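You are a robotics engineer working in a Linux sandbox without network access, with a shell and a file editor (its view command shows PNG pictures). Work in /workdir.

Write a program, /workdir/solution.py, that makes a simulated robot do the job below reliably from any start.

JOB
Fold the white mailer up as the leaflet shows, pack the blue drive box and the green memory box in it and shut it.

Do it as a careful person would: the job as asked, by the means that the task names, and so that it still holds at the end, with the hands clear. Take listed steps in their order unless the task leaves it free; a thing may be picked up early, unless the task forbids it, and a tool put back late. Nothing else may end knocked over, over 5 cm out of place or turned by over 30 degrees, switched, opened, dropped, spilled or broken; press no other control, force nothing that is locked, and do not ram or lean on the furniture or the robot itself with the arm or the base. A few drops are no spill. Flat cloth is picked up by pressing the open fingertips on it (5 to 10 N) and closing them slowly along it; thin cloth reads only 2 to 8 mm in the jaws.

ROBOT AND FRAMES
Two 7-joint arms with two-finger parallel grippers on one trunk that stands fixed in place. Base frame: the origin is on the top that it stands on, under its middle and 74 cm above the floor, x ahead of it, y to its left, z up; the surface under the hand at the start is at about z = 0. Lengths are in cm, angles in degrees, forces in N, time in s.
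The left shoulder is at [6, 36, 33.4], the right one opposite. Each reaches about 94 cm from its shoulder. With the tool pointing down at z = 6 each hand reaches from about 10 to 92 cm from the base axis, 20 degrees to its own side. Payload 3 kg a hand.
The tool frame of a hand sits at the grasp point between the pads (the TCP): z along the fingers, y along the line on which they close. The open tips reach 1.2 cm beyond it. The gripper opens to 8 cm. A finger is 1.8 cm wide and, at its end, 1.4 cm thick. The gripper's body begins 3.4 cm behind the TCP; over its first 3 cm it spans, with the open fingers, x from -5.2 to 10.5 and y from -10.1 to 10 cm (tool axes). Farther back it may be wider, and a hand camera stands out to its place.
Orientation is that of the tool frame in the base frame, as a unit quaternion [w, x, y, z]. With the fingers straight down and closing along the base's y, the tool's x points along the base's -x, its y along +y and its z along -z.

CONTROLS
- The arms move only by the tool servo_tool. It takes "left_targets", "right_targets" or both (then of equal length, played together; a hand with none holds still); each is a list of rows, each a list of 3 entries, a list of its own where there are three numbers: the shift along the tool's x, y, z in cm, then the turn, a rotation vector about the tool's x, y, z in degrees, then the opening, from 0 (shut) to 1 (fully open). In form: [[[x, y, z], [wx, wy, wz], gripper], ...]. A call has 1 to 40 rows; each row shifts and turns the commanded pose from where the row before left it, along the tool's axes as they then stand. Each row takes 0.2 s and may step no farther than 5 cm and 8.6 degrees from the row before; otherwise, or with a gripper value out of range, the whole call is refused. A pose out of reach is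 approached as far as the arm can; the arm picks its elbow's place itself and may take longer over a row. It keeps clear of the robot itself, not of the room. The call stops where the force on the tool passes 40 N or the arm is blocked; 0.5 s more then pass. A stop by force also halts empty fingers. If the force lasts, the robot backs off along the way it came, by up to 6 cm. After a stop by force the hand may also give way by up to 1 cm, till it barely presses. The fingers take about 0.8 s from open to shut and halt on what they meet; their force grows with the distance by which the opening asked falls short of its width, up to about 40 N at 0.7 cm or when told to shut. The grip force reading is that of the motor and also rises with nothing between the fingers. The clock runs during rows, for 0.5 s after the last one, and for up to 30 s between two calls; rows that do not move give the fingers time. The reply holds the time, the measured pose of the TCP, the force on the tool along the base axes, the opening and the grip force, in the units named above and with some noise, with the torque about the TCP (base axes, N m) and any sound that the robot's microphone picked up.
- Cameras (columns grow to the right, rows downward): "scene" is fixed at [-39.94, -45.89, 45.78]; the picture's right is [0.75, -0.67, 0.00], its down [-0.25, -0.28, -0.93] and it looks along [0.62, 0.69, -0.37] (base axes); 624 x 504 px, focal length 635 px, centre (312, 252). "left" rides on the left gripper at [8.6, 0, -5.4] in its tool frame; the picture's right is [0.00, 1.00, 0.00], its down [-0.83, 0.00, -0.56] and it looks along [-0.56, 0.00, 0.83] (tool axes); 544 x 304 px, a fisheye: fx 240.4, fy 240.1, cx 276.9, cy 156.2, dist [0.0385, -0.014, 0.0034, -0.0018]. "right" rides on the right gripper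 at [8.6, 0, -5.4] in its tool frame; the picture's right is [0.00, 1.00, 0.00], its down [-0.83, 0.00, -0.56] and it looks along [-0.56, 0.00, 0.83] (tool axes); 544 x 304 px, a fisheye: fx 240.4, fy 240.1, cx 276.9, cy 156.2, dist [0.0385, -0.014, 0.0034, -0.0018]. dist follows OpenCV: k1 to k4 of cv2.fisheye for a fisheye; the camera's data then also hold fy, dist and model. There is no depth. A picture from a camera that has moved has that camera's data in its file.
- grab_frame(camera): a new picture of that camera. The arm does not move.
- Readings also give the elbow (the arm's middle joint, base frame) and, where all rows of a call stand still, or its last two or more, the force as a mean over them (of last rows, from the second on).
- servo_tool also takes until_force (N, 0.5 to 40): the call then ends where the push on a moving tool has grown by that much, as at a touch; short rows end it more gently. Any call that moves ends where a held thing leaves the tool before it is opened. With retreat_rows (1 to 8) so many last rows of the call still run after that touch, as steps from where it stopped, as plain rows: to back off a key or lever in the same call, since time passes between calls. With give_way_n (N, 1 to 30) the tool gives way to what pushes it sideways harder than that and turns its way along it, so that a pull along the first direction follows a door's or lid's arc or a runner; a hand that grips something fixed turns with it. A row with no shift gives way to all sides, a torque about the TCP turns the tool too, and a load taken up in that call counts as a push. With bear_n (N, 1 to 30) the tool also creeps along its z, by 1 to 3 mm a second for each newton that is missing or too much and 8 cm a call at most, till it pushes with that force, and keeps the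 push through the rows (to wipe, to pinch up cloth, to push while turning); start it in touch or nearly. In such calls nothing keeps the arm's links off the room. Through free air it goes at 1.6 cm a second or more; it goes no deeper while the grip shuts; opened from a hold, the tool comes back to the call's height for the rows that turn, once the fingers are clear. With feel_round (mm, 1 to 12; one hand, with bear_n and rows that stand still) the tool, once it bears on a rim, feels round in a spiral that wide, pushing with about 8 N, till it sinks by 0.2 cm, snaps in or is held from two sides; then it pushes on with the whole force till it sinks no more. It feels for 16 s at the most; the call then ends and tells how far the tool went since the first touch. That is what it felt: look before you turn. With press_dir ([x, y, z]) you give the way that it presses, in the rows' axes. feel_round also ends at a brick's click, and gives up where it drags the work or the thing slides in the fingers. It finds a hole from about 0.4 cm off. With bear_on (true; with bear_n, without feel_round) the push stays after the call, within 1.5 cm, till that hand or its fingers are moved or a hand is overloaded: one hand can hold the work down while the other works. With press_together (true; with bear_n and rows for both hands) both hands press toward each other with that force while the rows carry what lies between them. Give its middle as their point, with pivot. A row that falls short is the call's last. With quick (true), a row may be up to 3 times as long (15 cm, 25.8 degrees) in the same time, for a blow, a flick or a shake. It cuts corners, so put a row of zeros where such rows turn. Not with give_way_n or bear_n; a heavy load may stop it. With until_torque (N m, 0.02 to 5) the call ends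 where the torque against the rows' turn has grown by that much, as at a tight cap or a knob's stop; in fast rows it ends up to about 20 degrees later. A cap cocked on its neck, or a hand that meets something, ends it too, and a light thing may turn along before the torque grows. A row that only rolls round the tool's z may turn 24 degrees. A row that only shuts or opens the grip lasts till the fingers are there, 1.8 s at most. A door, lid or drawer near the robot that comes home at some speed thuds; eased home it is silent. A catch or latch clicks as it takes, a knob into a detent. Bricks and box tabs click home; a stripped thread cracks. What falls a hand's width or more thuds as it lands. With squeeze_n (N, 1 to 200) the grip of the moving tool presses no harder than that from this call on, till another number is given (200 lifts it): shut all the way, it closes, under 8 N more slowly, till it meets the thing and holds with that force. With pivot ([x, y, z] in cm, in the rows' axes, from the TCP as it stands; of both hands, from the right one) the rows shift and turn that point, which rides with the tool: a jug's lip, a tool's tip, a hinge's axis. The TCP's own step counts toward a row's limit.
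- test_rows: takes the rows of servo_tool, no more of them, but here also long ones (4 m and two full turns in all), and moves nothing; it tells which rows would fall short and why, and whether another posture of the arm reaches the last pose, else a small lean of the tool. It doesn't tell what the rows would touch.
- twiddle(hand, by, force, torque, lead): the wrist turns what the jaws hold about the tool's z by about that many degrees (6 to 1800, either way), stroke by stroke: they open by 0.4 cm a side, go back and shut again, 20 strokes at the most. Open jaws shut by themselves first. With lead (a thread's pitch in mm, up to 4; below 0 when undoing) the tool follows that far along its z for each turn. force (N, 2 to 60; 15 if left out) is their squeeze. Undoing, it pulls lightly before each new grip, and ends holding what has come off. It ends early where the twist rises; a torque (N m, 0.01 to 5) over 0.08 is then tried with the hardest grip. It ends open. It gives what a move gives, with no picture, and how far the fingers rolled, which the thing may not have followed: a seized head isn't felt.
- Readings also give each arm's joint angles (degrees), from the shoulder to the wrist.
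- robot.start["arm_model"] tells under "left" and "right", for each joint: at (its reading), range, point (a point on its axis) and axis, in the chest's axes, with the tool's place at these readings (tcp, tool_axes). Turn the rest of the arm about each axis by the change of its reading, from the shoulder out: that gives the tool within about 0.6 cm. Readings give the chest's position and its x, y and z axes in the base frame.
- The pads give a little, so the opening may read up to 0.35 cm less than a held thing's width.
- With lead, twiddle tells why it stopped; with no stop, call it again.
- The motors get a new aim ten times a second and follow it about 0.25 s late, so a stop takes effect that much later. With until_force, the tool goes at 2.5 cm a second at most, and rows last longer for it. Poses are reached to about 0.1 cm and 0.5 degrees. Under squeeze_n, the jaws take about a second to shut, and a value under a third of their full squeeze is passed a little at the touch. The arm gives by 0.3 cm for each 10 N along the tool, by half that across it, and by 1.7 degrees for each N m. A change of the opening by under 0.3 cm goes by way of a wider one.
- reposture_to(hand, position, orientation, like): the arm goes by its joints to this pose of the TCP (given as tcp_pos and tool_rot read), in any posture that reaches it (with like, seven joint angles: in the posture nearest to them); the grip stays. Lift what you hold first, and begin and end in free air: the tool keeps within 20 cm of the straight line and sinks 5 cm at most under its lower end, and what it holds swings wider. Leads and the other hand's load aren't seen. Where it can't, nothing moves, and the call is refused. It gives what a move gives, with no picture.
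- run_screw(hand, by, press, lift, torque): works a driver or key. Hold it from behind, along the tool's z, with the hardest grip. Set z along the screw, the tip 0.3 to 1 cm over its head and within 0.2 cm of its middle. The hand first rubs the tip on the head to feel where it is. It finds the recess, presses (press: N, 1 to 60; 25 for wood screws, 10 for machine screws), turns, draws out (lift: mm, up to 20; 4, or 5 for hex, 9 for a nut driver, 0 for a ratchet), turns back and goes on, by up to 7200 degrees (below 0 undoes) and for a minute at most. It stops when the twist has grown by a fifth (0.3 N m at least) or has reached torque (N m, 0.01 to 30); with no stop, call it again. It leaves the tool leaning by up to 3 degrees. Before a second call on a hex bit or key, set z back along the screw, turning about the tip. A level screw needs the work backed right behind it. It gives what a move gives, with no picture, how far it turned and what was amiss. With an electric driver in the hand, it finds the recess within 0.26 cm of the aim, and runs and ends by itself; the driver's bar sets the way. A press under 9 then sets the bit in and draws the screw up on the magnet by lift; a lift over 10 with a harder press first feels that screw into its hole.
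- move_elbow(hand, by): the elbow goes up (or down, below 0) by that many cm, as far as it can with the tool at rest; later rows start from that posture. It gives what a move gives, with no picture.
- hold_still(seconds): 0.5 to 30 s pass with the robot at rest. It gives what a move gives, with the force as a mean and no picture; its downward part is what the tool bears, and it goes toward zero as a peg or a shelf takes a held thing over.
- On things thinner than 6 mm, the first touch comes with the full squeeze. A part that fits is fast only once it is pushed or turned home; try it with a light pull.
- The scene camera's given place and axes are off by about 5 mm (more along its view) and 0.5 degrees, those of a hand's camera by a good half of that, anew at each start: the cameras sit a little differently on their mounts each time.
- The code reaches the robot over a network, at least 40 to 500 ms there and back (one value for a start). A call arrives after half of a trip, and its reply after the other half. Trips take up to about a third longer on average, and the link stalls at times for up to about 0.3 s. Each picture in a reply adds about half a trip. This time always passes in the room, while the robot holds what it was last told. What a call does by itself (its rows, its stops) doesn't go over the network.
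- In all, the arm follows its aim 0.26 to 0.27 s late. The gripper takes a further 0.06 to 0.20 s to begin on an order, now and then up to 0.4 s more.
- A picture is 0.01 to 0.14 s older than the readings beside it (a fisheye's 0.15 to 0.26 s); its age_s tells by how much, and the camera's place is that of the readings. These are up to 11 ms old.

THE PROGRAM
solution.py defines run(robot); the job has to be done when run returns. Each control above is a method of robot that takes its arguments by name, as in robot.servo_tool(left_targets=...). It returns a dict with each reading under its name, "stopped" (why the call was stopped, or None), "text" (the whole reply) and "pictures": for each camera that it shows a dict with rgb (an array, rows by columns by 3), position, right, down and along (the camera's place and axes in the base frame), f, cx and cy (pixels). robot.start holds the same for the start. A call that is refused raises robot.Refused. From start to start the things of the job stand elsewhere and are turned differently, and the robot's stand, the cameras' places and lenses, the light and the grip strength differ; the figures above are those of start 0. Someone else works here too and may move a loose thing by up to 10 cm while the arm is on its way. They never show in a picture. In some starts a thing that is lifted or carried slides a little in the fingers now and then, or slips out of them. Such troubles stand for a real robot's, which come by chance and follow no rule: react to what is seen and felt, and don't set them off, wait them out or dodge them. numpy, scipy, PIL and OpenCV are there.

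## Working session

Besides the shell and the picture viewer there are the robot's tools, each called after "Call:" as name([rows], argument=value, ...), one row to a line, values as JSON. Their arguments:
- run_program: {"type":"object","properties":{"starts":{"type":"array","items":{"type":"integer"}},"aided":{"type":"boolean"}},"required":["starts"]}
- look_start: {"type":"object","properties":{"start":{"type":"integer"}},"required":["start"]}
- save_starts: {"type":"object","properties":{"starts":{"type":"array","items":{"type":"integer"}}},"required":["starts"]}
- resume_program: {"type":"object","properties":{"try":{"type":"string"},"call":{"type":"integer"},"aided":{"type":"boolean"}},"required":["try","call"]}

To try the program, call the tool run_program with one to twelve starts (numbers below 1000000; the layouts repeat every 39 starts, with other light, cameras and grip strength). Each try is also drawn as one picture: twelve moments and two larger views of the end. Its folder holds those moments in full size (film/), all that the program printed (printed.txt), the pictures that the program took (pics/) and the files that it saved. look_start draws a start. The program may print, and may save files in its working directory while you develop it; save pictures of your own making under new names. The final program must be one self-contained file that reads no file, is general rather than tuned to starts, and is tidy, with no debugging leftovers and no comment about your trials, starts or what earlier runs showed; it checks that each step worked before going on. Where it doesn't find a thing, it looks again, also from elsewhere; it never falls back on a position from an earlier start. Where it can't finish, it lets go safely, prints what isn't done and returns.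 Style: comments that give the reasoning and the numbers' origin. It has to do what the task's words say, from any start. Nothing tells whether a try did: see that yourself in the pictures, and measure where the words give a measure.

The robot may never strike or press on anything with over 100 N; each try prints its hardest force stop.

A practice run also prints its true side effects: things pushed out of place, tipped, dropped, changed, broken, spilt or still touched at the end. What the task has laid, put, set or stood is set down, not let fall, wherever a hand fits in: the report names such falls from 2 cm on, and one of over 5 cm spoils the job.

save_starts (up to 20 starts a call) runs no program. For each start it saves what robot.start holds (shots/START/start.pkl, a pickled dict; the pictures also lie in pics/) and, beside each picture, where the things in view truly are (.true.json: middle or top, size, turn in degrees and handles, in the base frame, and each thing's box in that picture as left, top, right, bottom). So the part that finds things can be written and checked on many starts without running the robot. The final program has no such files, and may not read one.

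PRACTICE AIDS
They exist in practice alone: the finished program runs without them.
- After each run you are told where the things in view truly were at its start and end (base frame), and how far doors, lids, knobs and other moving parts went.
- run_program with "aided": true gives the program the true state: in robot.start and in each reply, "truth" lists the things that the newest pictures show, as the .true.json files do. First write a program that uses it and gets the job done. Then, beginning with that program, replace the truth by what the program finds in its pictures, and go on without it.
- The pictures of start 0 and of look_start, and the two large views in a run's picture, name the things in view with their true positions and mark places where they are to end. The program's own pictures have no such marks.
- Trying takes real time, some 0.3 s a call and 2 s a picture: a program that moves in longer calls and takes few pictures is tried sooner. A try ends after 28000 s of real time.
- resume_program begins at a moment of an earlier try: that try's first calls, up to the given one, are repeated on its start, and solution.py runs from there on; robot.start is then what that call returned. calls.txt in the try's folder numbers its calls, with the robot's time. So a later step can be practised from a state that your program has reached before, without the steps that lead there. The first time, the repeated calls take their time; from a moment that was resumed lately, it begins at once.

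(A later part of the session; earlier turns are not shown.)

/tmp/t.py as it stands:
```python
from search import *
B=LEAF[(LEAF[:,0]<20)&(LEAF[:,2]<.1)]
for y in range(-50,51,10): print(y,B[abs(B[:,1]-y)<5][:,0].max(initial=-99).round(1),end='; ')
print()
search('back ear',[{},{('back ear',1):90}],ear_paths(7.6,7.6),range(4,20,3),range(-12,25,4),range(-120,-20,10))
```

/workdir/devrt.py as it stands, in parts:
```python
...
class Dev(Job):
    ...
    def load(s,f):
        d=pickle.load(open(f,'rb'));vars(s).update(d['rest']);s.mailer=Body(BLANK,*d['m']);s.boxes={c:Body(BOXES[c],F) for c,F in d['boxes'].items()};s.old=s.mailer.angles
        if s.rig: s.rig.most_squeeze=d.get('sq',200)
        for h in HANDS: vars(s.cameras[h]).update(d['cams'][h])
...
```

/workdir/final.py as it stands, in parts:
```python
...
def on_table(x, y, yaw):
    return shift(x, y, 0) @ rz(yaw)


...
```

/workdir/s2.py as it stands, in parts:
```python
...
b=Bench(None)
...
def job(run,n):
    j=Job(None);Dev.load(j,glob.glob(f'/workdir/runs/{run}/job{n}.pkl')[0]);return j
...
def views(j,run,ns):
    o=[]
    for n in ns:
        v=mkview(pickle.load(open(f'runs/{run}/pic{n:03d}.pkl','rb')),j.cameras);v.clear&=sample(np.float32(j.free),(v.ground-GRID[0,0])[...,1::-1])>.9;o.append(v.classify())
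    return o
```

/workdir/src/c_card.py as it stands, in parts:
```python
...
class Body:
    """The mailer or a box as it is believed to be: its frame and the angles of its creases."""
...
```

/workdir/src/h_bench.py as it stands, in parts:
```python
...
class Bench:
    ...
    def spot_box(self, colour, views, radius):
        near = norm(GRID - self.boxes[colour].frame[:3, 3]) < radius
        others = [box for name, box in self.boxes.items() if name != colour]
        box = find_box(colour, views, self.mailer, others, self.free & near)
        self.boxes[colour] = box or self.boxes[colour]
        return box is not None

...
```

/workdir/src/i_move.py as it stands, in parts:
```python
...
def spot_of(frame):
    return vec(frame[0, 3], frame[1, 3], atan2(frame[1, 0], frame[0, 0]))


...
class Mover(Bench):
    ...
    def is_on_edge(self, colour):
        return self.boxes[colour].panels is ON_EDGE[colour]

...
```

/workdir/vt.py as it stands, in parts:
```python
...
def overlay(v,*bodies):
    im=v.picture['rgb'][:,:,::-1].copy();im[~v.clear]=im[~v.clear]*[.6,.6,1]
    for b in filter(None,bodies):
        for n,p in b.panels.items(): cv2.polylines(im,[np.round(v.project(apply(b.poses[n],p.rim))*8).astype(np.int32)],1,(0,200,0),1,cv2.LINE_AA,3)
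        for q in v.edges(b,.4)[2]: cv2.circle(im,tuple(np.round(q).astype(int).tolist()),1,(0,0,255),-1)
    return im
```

```bash
cd /workdir && cat devrt.py full_dev.py && cat s2.py t4.py pv.py ed.py
```

```text
"""development runtime: loads src/*.py into one namespace and adds logging"""
import glob,time,pickle,os
for _f in sorted(glob.glob(os.environ.get('SRC','/workdir/src')+'/*.py')): exec(compile(open(_f).read(),_f,'exec'))
np.set_printoptions(precision=1,suppress=True,linewidth=200)
LOG=open('log.txt','w');ST=open('states.pkl','wb')
def log(*a): print(*a,file=LOG,flush=True)
SH={'back wall':'back','front wall':'front','lid':'lid','tuck flap':'tuck'}
for _s,_n in((1,'right'),(-1,'left')):
    for _a,_b in(('back ear',)*2,('front ear',)*2,('inner wall','inner'),('outer wall','outer'),('wall top','top'),('lid wing','wing')): SH[f'{_n} {_a}']=(_b,_s)
def short(k): return k[:1].upper() if isinstance(k,str) else 'lr'[k[1]>0]+''.join(w[0] for w in k[0].split())
class Spy:
    N=0
    def __init__(s,robot,n=0):
        s.r=robot;s.start=robot.start;s.Refused=robot.Refused;s.n=n;s.T={};s.ang={};s.last=s.start
        if 'left_tcp_pos' not in s.start: s.start=s.hold_still(seconds=.5)
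        s.note(s.start)
    def note(s,r):
        for t in r.get('truth',[]):
            s.T[t['name']]=t
            if 'now' in t: s.ang[SH[t['name'][13:]]]=t['now']
    def M(s): t=s.T['white mailer'];return on_table(*t['centre'][:2],t['yaw'])
    def __getattr__(s,name):
        def f(**kw):
            try: r=getattr(s.r,name)(**kw)
            except s.Refused as e: log('  REFUSED',str(e)[:60],*([kw['hand'],s.last[kw['hand']+'_joint angles'],np.round(kw['like']).tolist(),s.last[OTHER[kw['hand']]+'_joint angles']] if 'like' in kw else []));raise
            s.n+=1;Spy.N=s.n;s.note(r)
            if name=='grab_frame':
                pickle.dump(dict(pic=r['pictures'][kw['camera']],cam=kw['camera'],r={k:v for k,v in s.last.items() if k!='pictures'},T=dict(s.T),ang=dict(s.ang)),open(f'pic{s.n:03d}.pkl','wb'))
            elif 'left_tcp_pos' in r:
                s.last=r;pickle.dump({'n':s.n,**{k:v for k,v in r.items() if k!='pictures'}},ST);ST.flush()
                if name=='reposture_to' and np.abs(vec(*kw['like'])-r[kw['hand']+'_joint angles']).max()>8: log('  posture',vec(*kw['like']),r[kw['hand']+'_joint angles'])
                for l in r['text'].split('\n'):
                    if not l.startswith(('time','left_','right_','chest','left joints allow','right joints allow','stops so far','hardest press')): log(f'  {s.n}>>',l[:130])
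            return r
        return f
def A(d): return ' '.join(f'{short(k)}{v:.0f}' for k,v in d.items() if abs(v)>2.5)
class Dev(Job):
    def __init__(s,robot,n=0):
        s.spy=Spy(robot,n);Job.__init__(s,Rig(s.spy));s.verbose=False
        rig=s.rig;feel=rig.feel
        def f(h,d,F):
            o=feel(h,d,F);s.felt.append(f'{h[0]}{F:.0f}:{o@d:.2f}');return o
        rig.feel=f;s.felt=[]
    def show(s,tag='',hs=HANDS):
        M=s.mailer.frame;I=inverse(M);r=s.rig;t=s.spy.T.get('white mailer')
        log(s.spy.n,tag,*[f'{h[0]}:{(I@r.pose(h)@shift(0,0,TIP))[:3,3]} F{(r.force(h)@M[:3,:3]).round()} w{r.width(h):.1f}' for h in hs if r.pose(h)[2,3]<26],*([spot_of(I@s.spy.M()) if norm(spot_of(I@s.spy.M())/(1,1,4))>.4 else '',f"tilt{t['tilt']}" if t['tilt'] else '',s.delta()] if t else []))
    def once(s): s.attempt=lambda w,step,done,look,tries=1: Job.attempt(s,w,step,done,look,tries)
    def delta(s):
        o=vars(s).setdefault('shown',dict(s.mailer.angles));d={k:v for k,v in s.spy.ang.items() if abs(v-o[k])>2.5};o.update(d);return ' '.join(f'{short(k)}{v:.0f}' for k,v in d.items())
    def look(s,*a,**k):
        try: o=Job.look(s,*a,**k)
        finally:
            m=s.mailer;t=s.spy.T.get('white mailer')
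            log(s.spy.n,f't{s.rig.reading["time"]:.0f}',*s.felt,'see',spot_of(m.frame),A({k:v for k,v in m.angles.items() if abs(v-getattr(s,'old',{}).get(k,0))>2}),*(['| true',spot_of(inverse(m.frame)@s.spy.M()),' '.join(f'{short(k)}{v:.0f}' for k,v in s.spy.ang.items() if abs(v-m.angles[k])>3.5)] if t else []));s.felt=[];s.old=m.angles
        s.save();return o
    def save(s): pickle.dump(dict(cams={h:vars(c) for h,c in s.cameras.items()},m=(s.mailer.frame,s.mailer.angles),boxes={c:b.frame for c,b in s.boxes.items()},sq=s.rig.most_squeeze,rest={k:v for k,v in vars(s).items() if k in('table','free','fixed','packed','zone')}),open(f'job{s.spy.n}.pkl','wb'))
    def load(s,f):
        d=pickle.load(open(f,'rb'));vars(s).update(d['rest']);s.mailer=Body(BLANK,*d['m']);s.boxes={c:Body(BOXES[c],F) for c,F in d['boxes'].items()};s.old=s.mailer.angles
        if s.rig: s.rig.most_squeeze=d.get('sq',200)
        for h in HANDS: vars(s.cameras[h]).update(d['cams'][h])
    def find_things(s): Job.find_things(s);s.save();log(s.spy.n,'found',*[spot_of(b.frame).round() for b in(s.mailer,*s.boxes.values())])
    def take_places(s,p): s.felt.append(f'{p.hand} {p.rating:.1f}');Job.take_places(s,p)
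    def transfer(s,c,p):
        log(s.spy.n,'<transfer',c,p.taking.hand,f'{p.rating:.1f} tilt{acos(-p.taking.stroke[0].pose[2,2]):.0f}',spot_of(p.taking.frame).round(),spot_of(p.putting.frame).round());Job.transfer(s,c,p)
    def draw_out(s,c): log(s.spy.n,'<drag',c,spot_of(s.boxes[c].frame).round());Job.draw_out(s,c)
    def attempt(s,what,step,*a,**k):
        n=[0]
        def st():
            n[0]+=1
            if n[0]>1 and what[:4] not in('movi','pack','sett'): log('! again',s.spy.n,what)
            step()
        Job.attempt(s,what,st,*a,**k)
    def trace(s,every=3):
        "log after every few waypoints"
        rig=s.rig;play=Rig.play.__get__(rig)
        def f(h,ways):
            if len(ways)==1: return play(h,ways)
            cut=[k for k in range(1,len(ways)) if ways[k].opening!=ways[k-1].opening or not np.allclose(ways[k].pose,ways[k-1].pose)][every-1::every]
            for a,b in zip([0]+cut,cut+[len(ways)]):
                play(h,ways[a:b])
                if ways: s.show(f'w{b-1} o{rig.force(OTHER[h])[2]:.0f}',[h])
        rig.play=f if every else play
def resume(robot,run,n):
    j=Dev(robot,n);j.load(glob.glob(f'/workdir/runs/{run}/job{n}.pkl')[0]);return j
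def guard(f):
    def run(robot):
        global print
        import traceback,builtins
        print=lambda *a,**k: builtins.print(*a,**k) if k else log('!',Spy.N,*[str(x)[:110] for x in a])
        try: f(robot)
        except Exception as e: log('CRASH',repr(e),[(x.name,x.lineno) for x in traceback.extract_tb(e.__traceback__)[-5:]])
    return run
exec(open('/workdir/devrt.py').read())
@guard
def run(robot):
    j=Dev(robot);rig=j.rig
    j.find_things();j.fold_up();j.pack_both();j.close_up();j.stand_back();log("END",A(j.spy.ang))
from vt import *
from plan import things
FA=(0,2,3,4,5,8,18,19,20,22,23,26,27,29,35,38)
def leafpts(s):
    t=things(s).get('mailer leaflet')
    if not t: return np.zeros((0,3))
    g=np.array([(x,-9.65+z*.51,z) for x in np.linspace(-21,21,22) for z in np.linspace(0,26.5,15)])
    return apply(on_table(*t['centre'][:2],t['yaw']),g)
LEAF=np.concatenate([leafpts(s) for s in FA]);BACK=np.array([(-5-z*.51,y,z) for y in range(-38,39,2) for z in range(0,27,2)])
FX=dict(A=cKDTree(LEAF),B=cKDTree(BACK),AB=cKDTree(np.r_[LEAF,BACK]))
b=Bench(None)
def rate(fam,spot,angs,w,stroke,hold=None,full=False):
    b.fixed=FX[fam];S=[Body(BLANK,on_table(*spot),a) for a in angs];b.mailer=S[0]
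    pts=np.concatenate([s.points() for s in S]);c=b.fixed.query(pts,distance_upper_bound=5)[0].min();up=pts[pts[:,2]>.6]
    if len(up): c=min(c,gap(np.insert(up,3,0,1),FIXED_BALLS))
    if c<1: return -9
    r=b.plan(S[0].frame,w,stroke,hold,S)[::4]
    return (round(c,1),*r) if full else round(float(max(min(r[0],c+.5),-8)),1)
def search(name,f,*ranges,top=6):
    t=time.time();R=sorted([(f(*p),*p) for p in product(*ranges)],key=lambda r:-r[0]);print(name,f'{time.time()-t:.0f}s',*[str(r).replace(' ','') for r in R[:top]]);return R
EB={('back ear',1):82,('back ear',-1):82};EF={('front ear',1):82,('front ear',-1):82}
def LK(s): return {('outer',s):90,('top',s):90,('inner',s):90}
BOX={**EB,**EF,**LK(1),**LK(-1),'back':84,'front':84};B45={**EB,'back':45};W45={**B45,**EF,'front':44};W90={**W45,'back':89,'front':89}
def ear(fam,spot,s,end,p,hp,hl,hx,st,hy=7.7):
    w='left' if s*sin(spot[2])>0 else 'right'
    return rate(fam,spot,st,w,fold_ear(s,end,0,p),bear_down(vec(-hx*s,hy*end,.3),attitude(-s,0,hl,hp)))
def wall(fam,spot,w,s,end,p0,p1,st): return rate(fam,spot,[{**st,('back' if end>0 else 'front'):a} for a in(10,45,93)],w,fold_wall(s,end,0,p0,p1))
def parts(h,q,o):
    p,u,l=arm_balls(h,vec(*q));hb=hand_balls(p,8);O=whole_arm(OTHER[h],vec(*o),8)[0];f=lambda a,b:round(float(gap(a,b)[0]),1)
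    print(p[0,:3,3],'post u/l/h',f(u,POST_BALLS),f(l,POST_BALLS),f(hb,POST_BALLS),'ped',f(l,FIXED_BALLS[-14:]),f(hb,FIXED_BALLS[-14:]),'self',f(l,u[:,:4]),f(hb,u[:,:4]),'other',f(u,O),f(l,O),f(hb,O),'hand-fore',f(hb[:,:16],l[:,:4]))
def states(run):
    f=open(glob.glob(f'runs/{run}/states.pkl')[0],'rb');o=[]
    try:
        while 1: o.append(pickle.load(f))
    except EOFError: return o
def job(run,n):
    j=Job(None);Dev.load(j,glob.glob(f'/workdir/runs/{run}/job{n}.pkl')[0]);return j
def why(j,h,q,bodies=None):
    p,u,l=arm_balls(h,q);R=j.room(whole_arm(OTHER[h],j.rest[OTHER[h]],8),bodies);W=np.concatenate([u,l,hand_balls(p)],1);f=lambda a:round(float(np.min(a)),1)
    return dict(joint=f(joint_room(q)),self=f(gap(W[:,11:],u[:,:4])),fix=f(gap(W[:,11:],FIXED_BALLS)),other=f(gap(W,R.other_arm)),leaf=f(R.distance(R.fixed,W)),work=f(R.distance(R.work,W[:,:19])))
def sdbox(p,c,h):
    q=np.abs(p-c)-h;return norm(np.maximum(q,0))+np.minimum(q.max(-1),0)
def hand_sdf(p,w):
    "p in tool frame -> dict part: distances"
    x,y,z=p.T;ay=np.abs(y)-w/2
    o=np.interp(-z,[.5,1,1.5,2.3,3.5],[1.34,1.63,2.03,2.4,2.42]);i=np.interp(-z,[.6,.61,2.1],[0,.4,1.1]);hx=np.interp(-z,[.5,3],[.89,1.07])
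    Z=0*z;S=lambda *a:np.stack([Z+v for v in a],1)
    return dict(fin=sdbox(S(x,ay,z),S(0,(o+i)/2,-1.14),S(hx,(o-i)/2,2.36)),
      body=sdbox(p,vec(0,0,-7.2),S(np.interp(-z,[3.4,4.8,10],[1.7,1.95,2.8]),np.interp(-z,[3.4,4.8,10],[9.3,10.1,10.3]),3.75)),
      black=sdbox(p,vec(-3.6,0,-6),vec(1.6,1.6,1.6)),cam=norm(p-(9.1,0,-6.4))-2,wrist=np.maximum(np.hypot(x,y)-4.6,z+10))
def hgap(way,body,skip=(),top=3,only=None):
    I=inverse(way.pose);R=[]
    for n,p in body.panels.items():
        for k,d in hand_sdf(apply(I@body.poses[n],p.points),way.opening).items():
            if (k,short(n)) not in skip and (only is None or k in only): R.append((round(float(d.min()-p.half),2),k,short(n)))
    return sorted(R)[:top]
def MB(**k):
    N={short(n):n for n in BLANK};N['B']='back';return Body(BLANK,np.eye(4),BOX|{N[a]:v for a,v in k.items()})
def tr(run,a,b_,hs=HANDS):
    "hands in the mailer frame (of the last look) for calls a..b"
    d=glob.glob(f'runs/{run}')[0];jn=max(n for n in (int(os.path.basename(f)[3:-4]) for f in glob.glob(d+'/job*.pkl')) if n<=a)
    j=Job(None);Dev.load(j,f'{d}/job{jn}.pkl');I=inverse(j.mailer.frame);f=open(d+'/states.pkl','rb');R=Rig.__new__(Rig)
    try:
      while 1:
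        R.reading=r=pickle.load(f)
        if a<=r['n']<=b_: print(re.sub(r' +',' ',' '.join([str(r['n'])]+[f"{h[0]}{(I@R.pose(h)@shift(0,0,TIP))[:3,3]} F{(R.force(h)@I[:3,:3].T).round().astype(int)} w{R.width(h):.1f}/{r[h+'_grip_force']:.0f}" for h in hs if R.pose(h)[2,3]<28])),(r['stopped'] or '')[:18])
    except EOFError: pass
def mapim(j,extra=()):
    im=np.full(GRID.shape,40,np.uint8);im[j.table]=(60,60,160);im[j.free]=(200,200,200);im[j.zone]=im[j.zone]*(1,.8,.6)
    for c,b_ in j.boxes.items(): im[footprint(b_.points(),0)]=(255,0,0) if c=='blue' else (0,160,0)
    im[footprint(j.mailer.points(),0)]=255;im=cv2.resize(im,None,fx=4,fy=4,interpolation=0);P=lambda x,y:(int((y+75.5)*4),int((x+30.5)*4))
    for y in(36,-36):
        for r in(10,24,30): cv2.circle(im,P(6,y),r*4,(0,0,0))
    cv2.circle(im,P(0,0),20,(0,0,0))
    for x,y,c in extra: cv2.circle(im,P(x,y),2,c,-1)
    return im[::-1,::-1]
def views(j,run,ns):
    o=[]
    for n in ns:
        v=mkview(pickle.load(open(f'runs/{run}/pic{n:03d}.pkl','rb')),j.cameras);v.clear&=sample(np.float32(j.free),(v.ground-GRID[0,0])[...,1::-1])>.9;o.append(v.classify())
    return o
"dry run from a saved job: python3 t4.py run n"
from t import *
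for a in sys.argv[1:]:
    run,n=a.split(':');j=J(type("R",(),{"clicks":0}));j.o=[];Dev.load(j,f'runs/{run}/job{n}.pkl');E=''
    try: j.fold_up();j.pack_both();j.close_up()
    except (Mishap,Unfinished) as e: E=e
    print(run,''.join(j.o),E)
"python3 pv.py run:n run:n ... -> /tmp/a.png"
import sys,pickle,os
from PIL import Image
if os.path.exists('/tmp/a.png'): os.remove('/tmp/a.png')
A=[a.split(':') for a in sys.argv[1:]];A=[(r,int(n)) for r,ns in A for n in ns.split(',')]
im=Image.new('RGB',(544*min(len(A),2),304*((len(A)+1)//2)))
for k,(r,n) in enumerate(A): im.paste(Image.fromarray(pickle.load(open(f'/workdir/runs/{r}/pic{n:03d}.pkl','rb'))['pic']['rgb']),(k%2*544,k//2*304))
im.save('/tmp/a.png')
def sub(p,*pairs):
    p='/workdir/src/'+p+'.py' if '/' not in p else p;s=open(p).read()
    for a,b in zip(pairs[::2],pairs[1::2]):
        if isinstance(a,tuple):
            i=s.index(a[0]);k=s.index(a[1],i) if a[1] else len(s);s=s[:i]+b+s[k:]
        else:
            assert s.count(a)==1,(s.count(a),a);s=s.replace(a,b)
    open(p,'w').write(s)
```

```bash
cd /workdir && cat src/f_see.py
```

```text
# ---------------------------------------------------------------- seeing
# The table is grey-blue, and ratios of colours do not change in shadows.  So things are found
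# by their outlines against the table's colour, and models are fitted to these outlines.

CAMERA_MOUNT = shift(8.6, 0, -5.4) @ ry(-34) @ rz(90)  # in the tool frame; x right, y down
GRID = np.mgrid[-30:71.0, -75:76.0, 0:1.0][..., 0].transpose(1, 2, 0)  # the table, cm by cm


def sample(image, pixels):
    pixels = np.asarray(pixels, np.float32)
    flat = pixels.reshape(len(pixels), -1, 2)
    return cv2.remap(image, flat, None, cv2.INTER_LINEAR).reshape(pixels.shape[:-1])


def disc(radius):
    return cv2.getStructuringElement(cv2.MORPH_ELLIPSE, (2 * radius + 1,) * 2)


class Camera:
    """What is learnt about a hand's camera: its mounting error and its colour of the table."""

    def __init__(self):
        self.error, self.table_hue = np.eye(4), None


class View:
    """One picture of a hand's camera, with the parts of the robot that hide things in it."""

    def __init__(self, picture, camera, balls):
        self.picture, self.camera = picture, camera
        self.stated = np.eye(4)
        self.stated[:3] = np.array([picture[k] for k in ("right", "down", "along", "position")]).T
        self.rgb = cv2.GaussianBlur(picture["rgb"].astype(np.float32), (0, 0), 0.7) + 4
        red, green, blue = np.log(self.rgb).transpose(2, 0, 1)
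        self.hue = np.stack([blue - red, green - (blue + red) / 2], -1)
        rays = self.rays()
        self.ground = self.stated[:3, 3] - rays * self.stated[2, 3] / np.minimum(rays[..., 2:], -0.05)
        # The picture's circle ends 60 degrees off its axis.
        self.clear = rays @ self.stated[:3, 2] > cos(57)
        for ball in balls:
            toward = ball[:3] - self.stated[:3, 3]
            self.clear &= rays @ toward < np.sqrt(max(toward @ toward - ball[3] ** 2, 0)) + (
                99 if norm(toward) < ball[3] + 3 else 0)

    def rays(self):
        p = self.picture
        rows, columns = np.indices(self.rgb.shape[:2])
        x, y = (columns - p["cx"]) / p["f"], (rows - p["cy"]) / p["fy"]
        radius = np.hypot(x, y) + 1e-9
        angles = np.linspace(0, 1.4, 200)
        angle = np.interp(radius, self.distorted(angles), angles)
        rays = np.stack([x / radius * np.sin(angle), y / radius * np.sin(angle), np.cos(angle)], -1)
        return rays @ self.stated[:3, :3].T

    def distorted(self, angle):
        return angle * np.polyval([*self.picture["dist"][::-1], 1], angle ** 2)

    def project(self, points):
        p, pose = self.picture, self.stated @ self.camera.error
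        local = (points - pose[:3, 3]) @ pose[:3, :3]
        radius = norm(local[..., :2]) + 1e-9
        scale = self.distorted(np.minimum(np.arctan2(radius, local[..., 2]), 1.45)) / radius
        return local[..., :2] * scale[..., None] * (p["f"], p["fy"]) + (p["cx"], p["cy"])

    def table_hues(self):
        """Hues of what lies in the strip ahead of the robot, most of which is table."""
        strip = (np.abs(self.ground[..., 0] - 19) < 14) & (np.abs(self.ground[..., 1]) < 40)
        return self.hue[strip & self.clear]

    def classify(self):
        blue, green = self.camera.table_hue
        self.off = self.hue - self.camera.table_hue
        # White card lies 0.3 off the table's hue, and the table varies by 0.04.
        self.thing = np.clip((norm(self.off) - 0.07) / 0.14, 0, 1).astype(np.float32)
        # This measure is linear in the light, so blur does not shift its edges.
        table = unit(np.exp(vec(-blue / 2, green, blue / 2)))
        self.contrast = norm(self.rgb - dot(self.rgb, table)[..., None] * table).astype(np.float32)
        self.evidence = (2 * self.thing - 1) * self.clear
        return self

    def coloured(self, colour):
        """Pixels with the print of the blue or the green box."""
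        if colour == "green":
            return (self.off[..., 1] > 0.2) & self.clear
        return (self.off[..., 0] > 0.35) & (self.rgb[..., 2] > 1.15 * self.rgb[..., 1]) & self.clear

    def cover(self, body):
        mask = np.zeros(self.clear.shape, np.uint8)
        for name, panel in body.panels.items():
            layers = np.linspace(-panel.half, panel.half, 2 + int(panel.half * 5))
            rims = apply(body.poses[name], panel.rim + np.outer(layers, (0, 0, 1))[:, None])
            for rim in np.round(self.project(rims) * 8).astype(np.int32):
                cv2.fillPoly(mask, [rim], 1, shift=3)
        return mask

    def edges(self, body, reach):
        """Pair points on the body's outline with the edges seen within `reach` cm of them."""
        index, local, world, across = [], [], [], []
        for k, (name, panel) in enumerate(body.panels.items()):
            pose = body.poses[name]
            sight = apply(inverse(pose), self.stated[:3, 3]) - panel.rim
            normal = unit(np.cross(panel.tangents, sight))
            normal *= np.where(dot(normal, panel.outward) < 0, -1, 1)[:, None]
            points = panel.rim + np.outer(np.sign(normal[:, 2]), (0, 0, panel.half))
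            index.append([k] * len(points))
            local.append(points)
            world.append(apply(pose, points))
            across.append(normal @ pose[:3, :3].T)
        index, local, world, across = map(np.concatenate, (index, local, world, across))
        pixels = self.project(world)
        across = (self.project(world + 0.01 * across) - pixels) / 0.01
        scale, across = norm(across) + 1e-6, unit(across)
        steps = np.arange(-26, 27.0)
        ray = pixels[:, None] + across[:, None] * steps[:, None]
        cover, clear, thing, contrast = (sample(image.astype(np.float32), ray) for image in (
            self.cover(body), self.clear, self.thing, self.contrast))
        outline = (cover[:, 29:33].max(1) == 0) & (clear[:, 24:31].min(1) > 0.9)
        # An edge has the thing on its inner side and the table 3 to 4 pixels farther out.
        fall = contrast[:, 3:-5] - contrast[:, 5:-3]
        steps = steps[4:-4]
        is_edge = ((thing[:, 3:-5] > 0.6) & (np.maximum(thing[:, 7:-1] - 0.3, thing[:, 8:]) < 0.4)
                   & (np.minimum(clear[:, 2:-6], clear[:, 8:]) > 0.9)
                   & (np.abs(steps) <= np.maximum(reach * scale, 2)[:, None]))
        best = np.argmax(fall * is_edge, 1)
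        weight = np.maximum(fall, 1e-6) ** 2 * (np.abs(steps - steps[best][:, None]) <= 2)
        found = pixels + across * (weight @ steps / weight.sum(1))[:, None]
        keep = outline & is_edge.any(1)
        return index[keep], local[keep], found[keep], across[keep], outline.sum()


def refine(model, spread, views, reaches=(1.5, 0.8, 0.4)):
    """Fit model(values), a body, to the edges in the views.  `spread` tells how far each value
    may be from zero.  Returns the body and the share of its outline that was seen."""
    spread = vec(*spread)
    values = 0 * spread

    def misses(values, matches):
        body = model(values)
        poses = np.array([body.poses[name] for name in body.panels])
        result = []
        for view, (index, local, found, across, _) in zip(views, matches):
            world = np.einsum("nij,nj->ni", poses[index, :3, :3], local) + poses[index, :3, 3]
            result.append(dot(view.project(world) - found, across))
        return np.concatenate(result)

    for reach in reaches:
        matches = [view.edges(model(values), reach) for view in views]
        for _ in range(3):  # Gauss-Newton, with little weight on edges that do not belong
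            miss = misses(values, matches)
            slope = np.array([(misses(values + step, matches) - miss) / 0.01
                              for step in np.diag(0.01 * spread)])
            weight = 0.3 / (1 + (miss / (3 * reach)) ** 2)
            values = values - spread * np.linalg.solve(
                slope * weight @ slope.T + np.eye(len(values)),
                slope * weight @ miss + values / spread)
    seen = np.sum(np.abs(misses(values, matches)) < 2.5)
    return model(values), seen / max(sum(match[-1] for match in matches), 20)


def climb(score, body, size):
    """Shift and turn the body, in ever smaller steps, for as long as its score rises."""
    best = score(body)
    while size > 0.3:
        steps = np.diag(vec(1, 1, 3) * size)
        tries = [body.moved(*step) for step in (*steps, *-steps)]
        scores = [score(other) for other in tries]
        if max(scores) > best:
            best, body = max(scores), tries[np.argmax(scores)]
        else:
            size /= 2
    return body


def plan_view(views, image_of, height=0):
    """Mean over the views of image_of(view), seen from above on GRID, and where it was seen."""
    total = count = 0
    for view in views:
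        pixels = view.project(GRID + (0, 0, height))
        clear = sample(view.clear.astype(np.float32), pixels) > 0.99
        total = total + clear * sample(image_of(view).astype(np.float32), pixels)
        count = count + clear
    return (total / np.maximum(count, 1)).astype(np.float32), count > 0


def footprint(points, margin):
    mask = np.zeros(GRID.shape[:2], np.uint8)
    cells = np.round(points[:, :2] - GRID[0, 0, :2]).astype(int)
    mask[tuple(np.clip(cells, 0, np.subtract(mask.shape, 1)).T)] = 1
    return cv2.dilate(mask, disc(margin)) > 0


def distance_from(cells):
    return cv2.distanceTransform(np.uint8(~cells), cv2.DIST_L2, 5)


def find_blank(views):
    """Slide the flat blank's shape, with a rim of table round it, over the whole plan view."""
    plan = np.pad(plan_view(views, lambda view: view.evidence)[0], 31)
    best = (-np.inf,)
    for yaw in range(0, 360, 4):
        shape = np.zeros((63, 63), np.uint8)
        for panel in BLANK.values():
            rim = apply(rz(yaw), panel.rim)[:, 1::-1] + 31
            cv2.fillPoly(shape, [np.round(rim * 8).astype(np.int32)], 1, shift=3)
        rim = cv2.dilate(shape, disc(3)) - shape
        template = (shape / shape.sum() - rim / rim.sum()).astype(np.float32)
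        scores = cv2.matchTemplate(plan, template, cv2.TM_CCORR)
        x, y, _ = GRID.reshape(-1, 3)[scores.argmax()]
        best = max(best, (scores.max(), x, y, yaw))
    return Body(BLANK, on_table(*best[1:]))


def calibrate(mailer, views, cameras):
    """The blank lies still while the cameras move, which reveals how they sit on their mounts."""
    def model(values):
        for camera, error in zip(cameras, values[3:].reshape(-1, 6)):
            camera.error = shift(*error[:3]) @ turn(error[3:])
        return mailer.moved(*values[:3])

    return refine(model, [3, 3, 8] + [0.3] * 6 * len(cameras), views, (2, 1, 0.5, 0.4))


def find_box(colour, views, mailer, others, allowed):
    """The box of this colour in the allowed cells of GRID, or None.  If it has slipped from a
    hand, it may stand on its edge or lie on the mailer's rim."""
    plan = plan_view(views, lambda view: view.coloured(colour), 1.2)[0] * allowed
    plan = cv2.blur(plan, (5, 5))
    x, y, _ = GRID.reshape(-1, 3)[plan.argmax()]
    views = sorted(views, key=lambda view: norm(view.stated[:3, 3] - (x, y, 0)))
    views = [view for view in views
             if sample(view.clear.astype(np.float32), view.project(vec(x, y, 1)[None]))[0]][:3]
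    if plan.max() < 0.12 or not views:  # the coloured half of the top fills about half the window
        return None
    gains = []
    for view in views:
        gain = view.evidence.copy()
        for other in (mailer, *others):
            gain[(view.cover(other) > 0) & (gain > 0)] = 0
        gains.append(gain + 2 * view.coloured(colour))

    def score(box):
        return sum(cv2.sumElems(gain * view.cover(box))[0] for view, gain in zip(views, gains))

    def fitted(model, level):
        boxes = [Body(model, shift(x, y, level) @ rz(yaw) @ shift(0, 0.8, 0)) for yaw in range(0, 360, 15)]
        return climb(score, max(boxes, key=score), 2)

    boxes = [fitted(BOXES[colour], 0), fitted(ON_EDGE[colour], 0), fitted(BOXES[colour], RIM)]
    over_mailer = np.all(np.abs(apply(inverse(mailer.frame), boxes[2].frame[:3, 3])[:2]) < (9.3, 6.4))
    box = max(boxes if over_mailer and mailer.angles["inner", -1] > 75 else boxes[:2], key=score)
    box, seen = refine(lambda values: box.moved(*values), (1, 1, 6), views, (0.8, 0.4))
    # Where it lies over the mailer, its outline does not show.
    over_table = np.mean(~footprint(mailer.points(), 1)[footprint(box.points(), 0)])
    return box if seen >= 0.4 * over_table else None


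def learn_table(camera, views):
    """The table is the bluest thing of any size ahead of the robot."""
    hues = np.concatenate([view.table_hues() for view in views if view.camera is camera])
    camera.table_hue = np.median(hues[hues[:, 0] > np.percentile(hues[:, 0], 85) - 0.12], 0)


def find_table(views):
    """The cells of GRID in the table's rectangle, and those where bare table was seen."""
    bare = plan_view(views, lambda view: view.thing < 0.3)[0] > 0.2
    bare = cv2.morphologyEx(bare.astype(np.uint8), cv2.MORPH_OPEN, disc(2))
    _, labels, statistics, _ = cv2.connectedComponentsWithStats(bare)
    ahead = (np.abs(GRID[..., 0] - 19) < 14) & (np.abs(GRID[..., 1]) < 40)
    parts = [k for k in np.unique(labels[ahead]) if k and statistics[k, cv2.CC_STAT_AREA] > 100]
    cells = GRID[np.isin(labels, parts)]
    low, high = np.percentile(cells, (0.3, 99.7), axis=0)
    return np.all((GRID >= low) & (GRID <= high), -1), bare > 0


def obstacle_points(cells):
    """Points that fill other things on these cells.  Their height can't be seen; they are taken
    to rise away from the robot as steeply and as high as the leaflet on its stand does."""
    image = cells.astype(np.float32)
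    depth = sum(sample(image, (GRID - k * unit(GRID) - GRID[0, 0])[..., 1::-1]) for k in range(1, 15))
    return np.concatenate([GRID[cells & (2 * depth >= z)] + (0, 0, z) for z in range(0, 28, 3)])


def agreement(views, body):
    """How much better the body explains the pictures than bare table does."""
    return sum(cv2.sumElems(view.evidence * view.cover(body))[0] for view in views)


def fit_mailer(mailer, views, unsure):
    """Find the mailer near where it is believed to be.  `unsure` maps the creases that may be
    anywhere to their ranges; the others are only let creep a little."""
    def score(body):
        return agreement(views, body)

    mailer = climb(score, mailer, 4)
    for name, (low, high) in unsure.items():
        # Where the outline does not tell, the believed angle stays.
        believed = mailer.angles[name]
        mailer = max((mailer.folded({name: angle}) for angle in (believed, *range(low, high + 1, 6))),
                     key=lambda body: score(body) - 0.6 * abs(body.angles[name] - believed))
    mailer = climb(score, mailer, 1)
    if mailer.angles["inner", 1] > 75:  # a locked side fixes the walls
        loose = ["lid"] + [name for name in ("tuck", ("wing", 1), ("wing", -1)) if mailer.angles[name] > 5]
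    else:
        loose = [name for name in ("front", "back") if mailer.angles[name] > 5]
    loose = list(dict.fromkeys([*loose, *unsure]))

    def model(values):
        angles = {name: mailer.angles[name] + change for name, change in zip(loose, values[3:])}
        return Body(BLANK, mailer.frame @ on_table(*values[:3]), mailer.angles | angles)

    return refine(model, [1, 1, 4] + [6 if name in unsure else 2 for name in loose], views)


def lies_inside(view, mailer, colour):
    """Whether 3 square cm of this box's print are seen in the open mailer, and none beyond its rim.
    Gloss washes the print out in there, so it is compared with the card round it."""
    def seen(image, spots):
        return sample(np.float32(image), view.project(apply(mailer.frame, spots)))

    channel, least = (0, 0.35) if colour == "blue" else (1, 0.09)
    hues = seen(view.hue[..., channel], np.mgrid[-7:7.1:0.5, -4.5:4.6:0.5, 2.5:3].reshape(3, -1).T)
    rim = np.mgrid[-10:11, -8:7, RIM:7].reshape(3, -1).T
    rim = rim[(np.abs(rim[:, 0]) > 8.5) | (rim[:, 1] < -6.5)]
    return np.sum(hues - np.median(hues) > least) > 12 and seen(view.coloured(colour), rim).sum() < 2
```

```bash
cd /workdir && ls runs/099_start4/ | tr '\n' ' ' && cat > t2.py <<'E'
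from s2 import *
run='099_start4'
for f in sorted(glob.glob(f'runs/{run}/pic*.pkl')):
    d=pickle.load(open(f,'rb'));t=[v for k,v in d['T'].items() if 'green' in k]
    print(f[-7:-4],d['cam'],t and (t[0]['centre'],t[0]['yaw']))
E
python3 t2.py | tail -12; cat t.py dry.sh vt.py
```

```text
calls.txt film film.png job103.pkl job110.pkl job124.pkl job141.pkl job150.pkl job158.pkl job177.pkl job18.pkl job201.pkl job207.pkl job228.pkl job250.pkl job254.pkl job266.pkl job48.pkl job58.pkl job73.pkl job90.pkl job96.pkl log.txt pic006.pkl pic008.pkl pic011.pkl pic013.pkl pic015.pkl pic018.pkl pic022.pkl pic028.pkl pic033.pkl pic039.pkl pic048.pkl pic058.pkl pic073.pkl pic090.pkl pic096.pkl pic103.pkl pic110.pkl pic124.pkl pic141.pkl pic150.pkl pic158.pkl pic177.pkl pic201.pkl pic207.pkl pic228.pkl pic250.pkl pic254.pkl pic257.pkl pic261.pkl pic266.pkl pic269.pkl pics printed.txt solution.py states.pkl 150 left ([41.1, -35.8, 0.8], 45.0)
158 left ([41.1, -35.8, 0.8], 45.0)
177 left ([41.1, -35.8, 0.8], 45.0)
201 left ([41.1, -35.8, 0.8], 45.0)
207 left ([41.1, -35.8, 0.8], 45.0)
228 right ([41.1, -35.8, 0.8], 45.0)
250 right ([41.1, -35.8, 0.8], 45.0)
254 right ([41.1, -35.8, 0.8], 45.0)
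257 right ([41.1, -35.8, 0.8], 45.0)
261 right ([36.0, -35.7, 0.8], 46.0)
266 right ([36.0, -35.7, 0.8], 46.0)
269 right ([36.0, -35.7, 0.8], 46.0)
from s2 import *
import sys
class J(Job):
    def transfer(s,c,p):
        ta,pu=p.taking,p.putting;T=np.array([w.pose[:3,3] for w in p.flight]);off=sum(not s.is_on_table(np.eye(4),[t]) for t in T)
        s.o.append(f'<{c[0]}{ta.hand[0]}{acos(-ta.stroke[0].pose[2,2]):.0f}'+(f'z{T[:,2].max():.0f}' if T[:,2].max()>14 else '')+'!'*off+('>' if pu.frame is s.mailer.frame else ' %.0f,%.0f>'%tuple(pu.frame[:2,3])));s.boxes[c]=s.boxes[c].at(pu.frame)
    def search_box(s,c): s.o[-1]='<drag%s %s>'%(s.o[-1],spot_of(s.boxes[c].frame).round()[:2])
    def snap(s,h): pass
    def spot_box(s,*a): return True
    def back_off(s): pass
    def look(s,m=None,unsure=None):
        s.rig.clicks+=2
        if m: s.mailer=m
        if m and not unsure: s.o[-1]=('(%.0f,%.0f,%.0f)'%tuple(spot_of(m.frame)) if len(sys.argv)>2 else 'm')+(s.o[-1] if float(s.o[-1])<1 else '')
        elif m and float(s.o[-1])>1.4: s.o[-1]='.'
        return [0]
    def carry_out(s,p):
        if p.rating<-.5: raise Mishap('no room')
        s.o.append(f'{p.rating:.1f}')
import vt;vt.lies_inside=lambda *a:True
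def mk(s,cls=J):
    T=things(s);j=cls(type("R",(),{"clicks":0}));j.o=[];fr=lambda t:on_table(*t['centre'][:2],t['yaw'])
    j.mailer=Body(BLANK,fr(T['white mailer']));j.boxes={c:Body(BOXES[c],fr(T[n]) if n in T else on_table(30,60,0)) for c,n in(('blue','blue drive box'),('green','green memory box'))}
    if s==32: j.boxes['green']=j.boxes['green'].at(on_table(0,22,133))
    x,y=GRID[...,0],GRID[...,1];j.table=(abs(y-j.mailer.frame[1,3])<58)&((x>-7) if s in FA else (x<max(38,j.mailer.frame[0,3]+14)))
    L=leafpts(s) if s in FA else BACK;j.free=j.table&~footprint(L,2);j.fixed=cKDTree(L);return j
if __name__=='__main__':
  for s in eval(sys.argv[1]):
    j=mk(s);t=time.time();E=''
    try: j.fold_up();j.pack_both();j.close_up()
    except (Mishap,Unfinished) as e: E=e
    print(s,''.join(j.o),E,'%.0fs'%(time.time()-t),flush=True)
export OMP_NUM_THREADS=1 OPENBLAS_NUM_THREADS=1; (timeout ${3:-560} python t.py "$1" > /tmp/o1 2>&1 & timeout ${3:-560} python t.py "$2" > /tmp/o2 2>&1; wait); cat /tmp/o1 /tmp/o2 | uniq | cut -c1-250
import os;os.chdir('/tmp');exec(open('/workdir/devrt.py').read());os.chdir('/workdir')
def mkview(d,cams):
    r=d['r'];b=[whole_arm(h,vec(*r[h+'_joint angles']),r[h+'_grip_width'])[0] for h in HANDS]
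    b=np.concatenate([*b,FIXED_BALLS]);b[:,3]*=1.15
    return View(d['pic'],cams[d['cam']],b)
def err(body,t,per=360):
    if body is None: return None
    F=body.frame;return (F[:2,3]-t['centre'][:2]).round(2).tolist(),round(float(wrap(atan2(F[1,0],F[0,0])-t['yaw'],per)),1)
def overlay(v,*bodies):
    im=v.picture['rgb'][:,:,::-1].copy();im[~v.clear]=im[~v.clear]*[.6,.6,1]
    for b in filter(None,bodies):
        for n,p in b.panels.items(): cv2.polylines(im,[np.round(v.project(apply(b.poses[n],p.rim))*8).astype(np.int32)],1,(0,200,0),1,cv2.LINE_AA,3)
        for q in v.edges(b,.4)[2]: cv2.circle(im,tuple(np.round(q).astype(int).tolist()),1,(0,0,255),-1)
    return im
```

```bash
cd /workdir && cat > t2.py <<'E'
from s2 import *
run='099_start4'
j=job(run,228);ims=[]
for n in (228,250,254,257):
    v=views(j,run,[n])[0];j.boxes['green']=Body(BOXES['green'],on_table(41,-36,45))
    ok=j.spot_box('green',[v],13);b=j.boxes['green'];print(n,ok,j.is_on_edge('green'),spot_of(b.frame),v.stated[:3,3]);ims.append(overlay(v,b))
cv2.imwrite('/tmp/a.png',np.vstack([np.hstack(ims[:2]),np.hstack(ims[2:])]))
E
python3 t2.py
```

```text
228 False False [ 41. -36.  45.] [26.1  4.5 37. ]
250 False False [ 41. -36.  45.] [25.8  4.8 37. ]
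254 False False [ 41. -36.  45.] [25.8  4.6 37. ]
257 True False [  41.   -35.8 -135.1] [ 39.8 -35.1  37. ]
```

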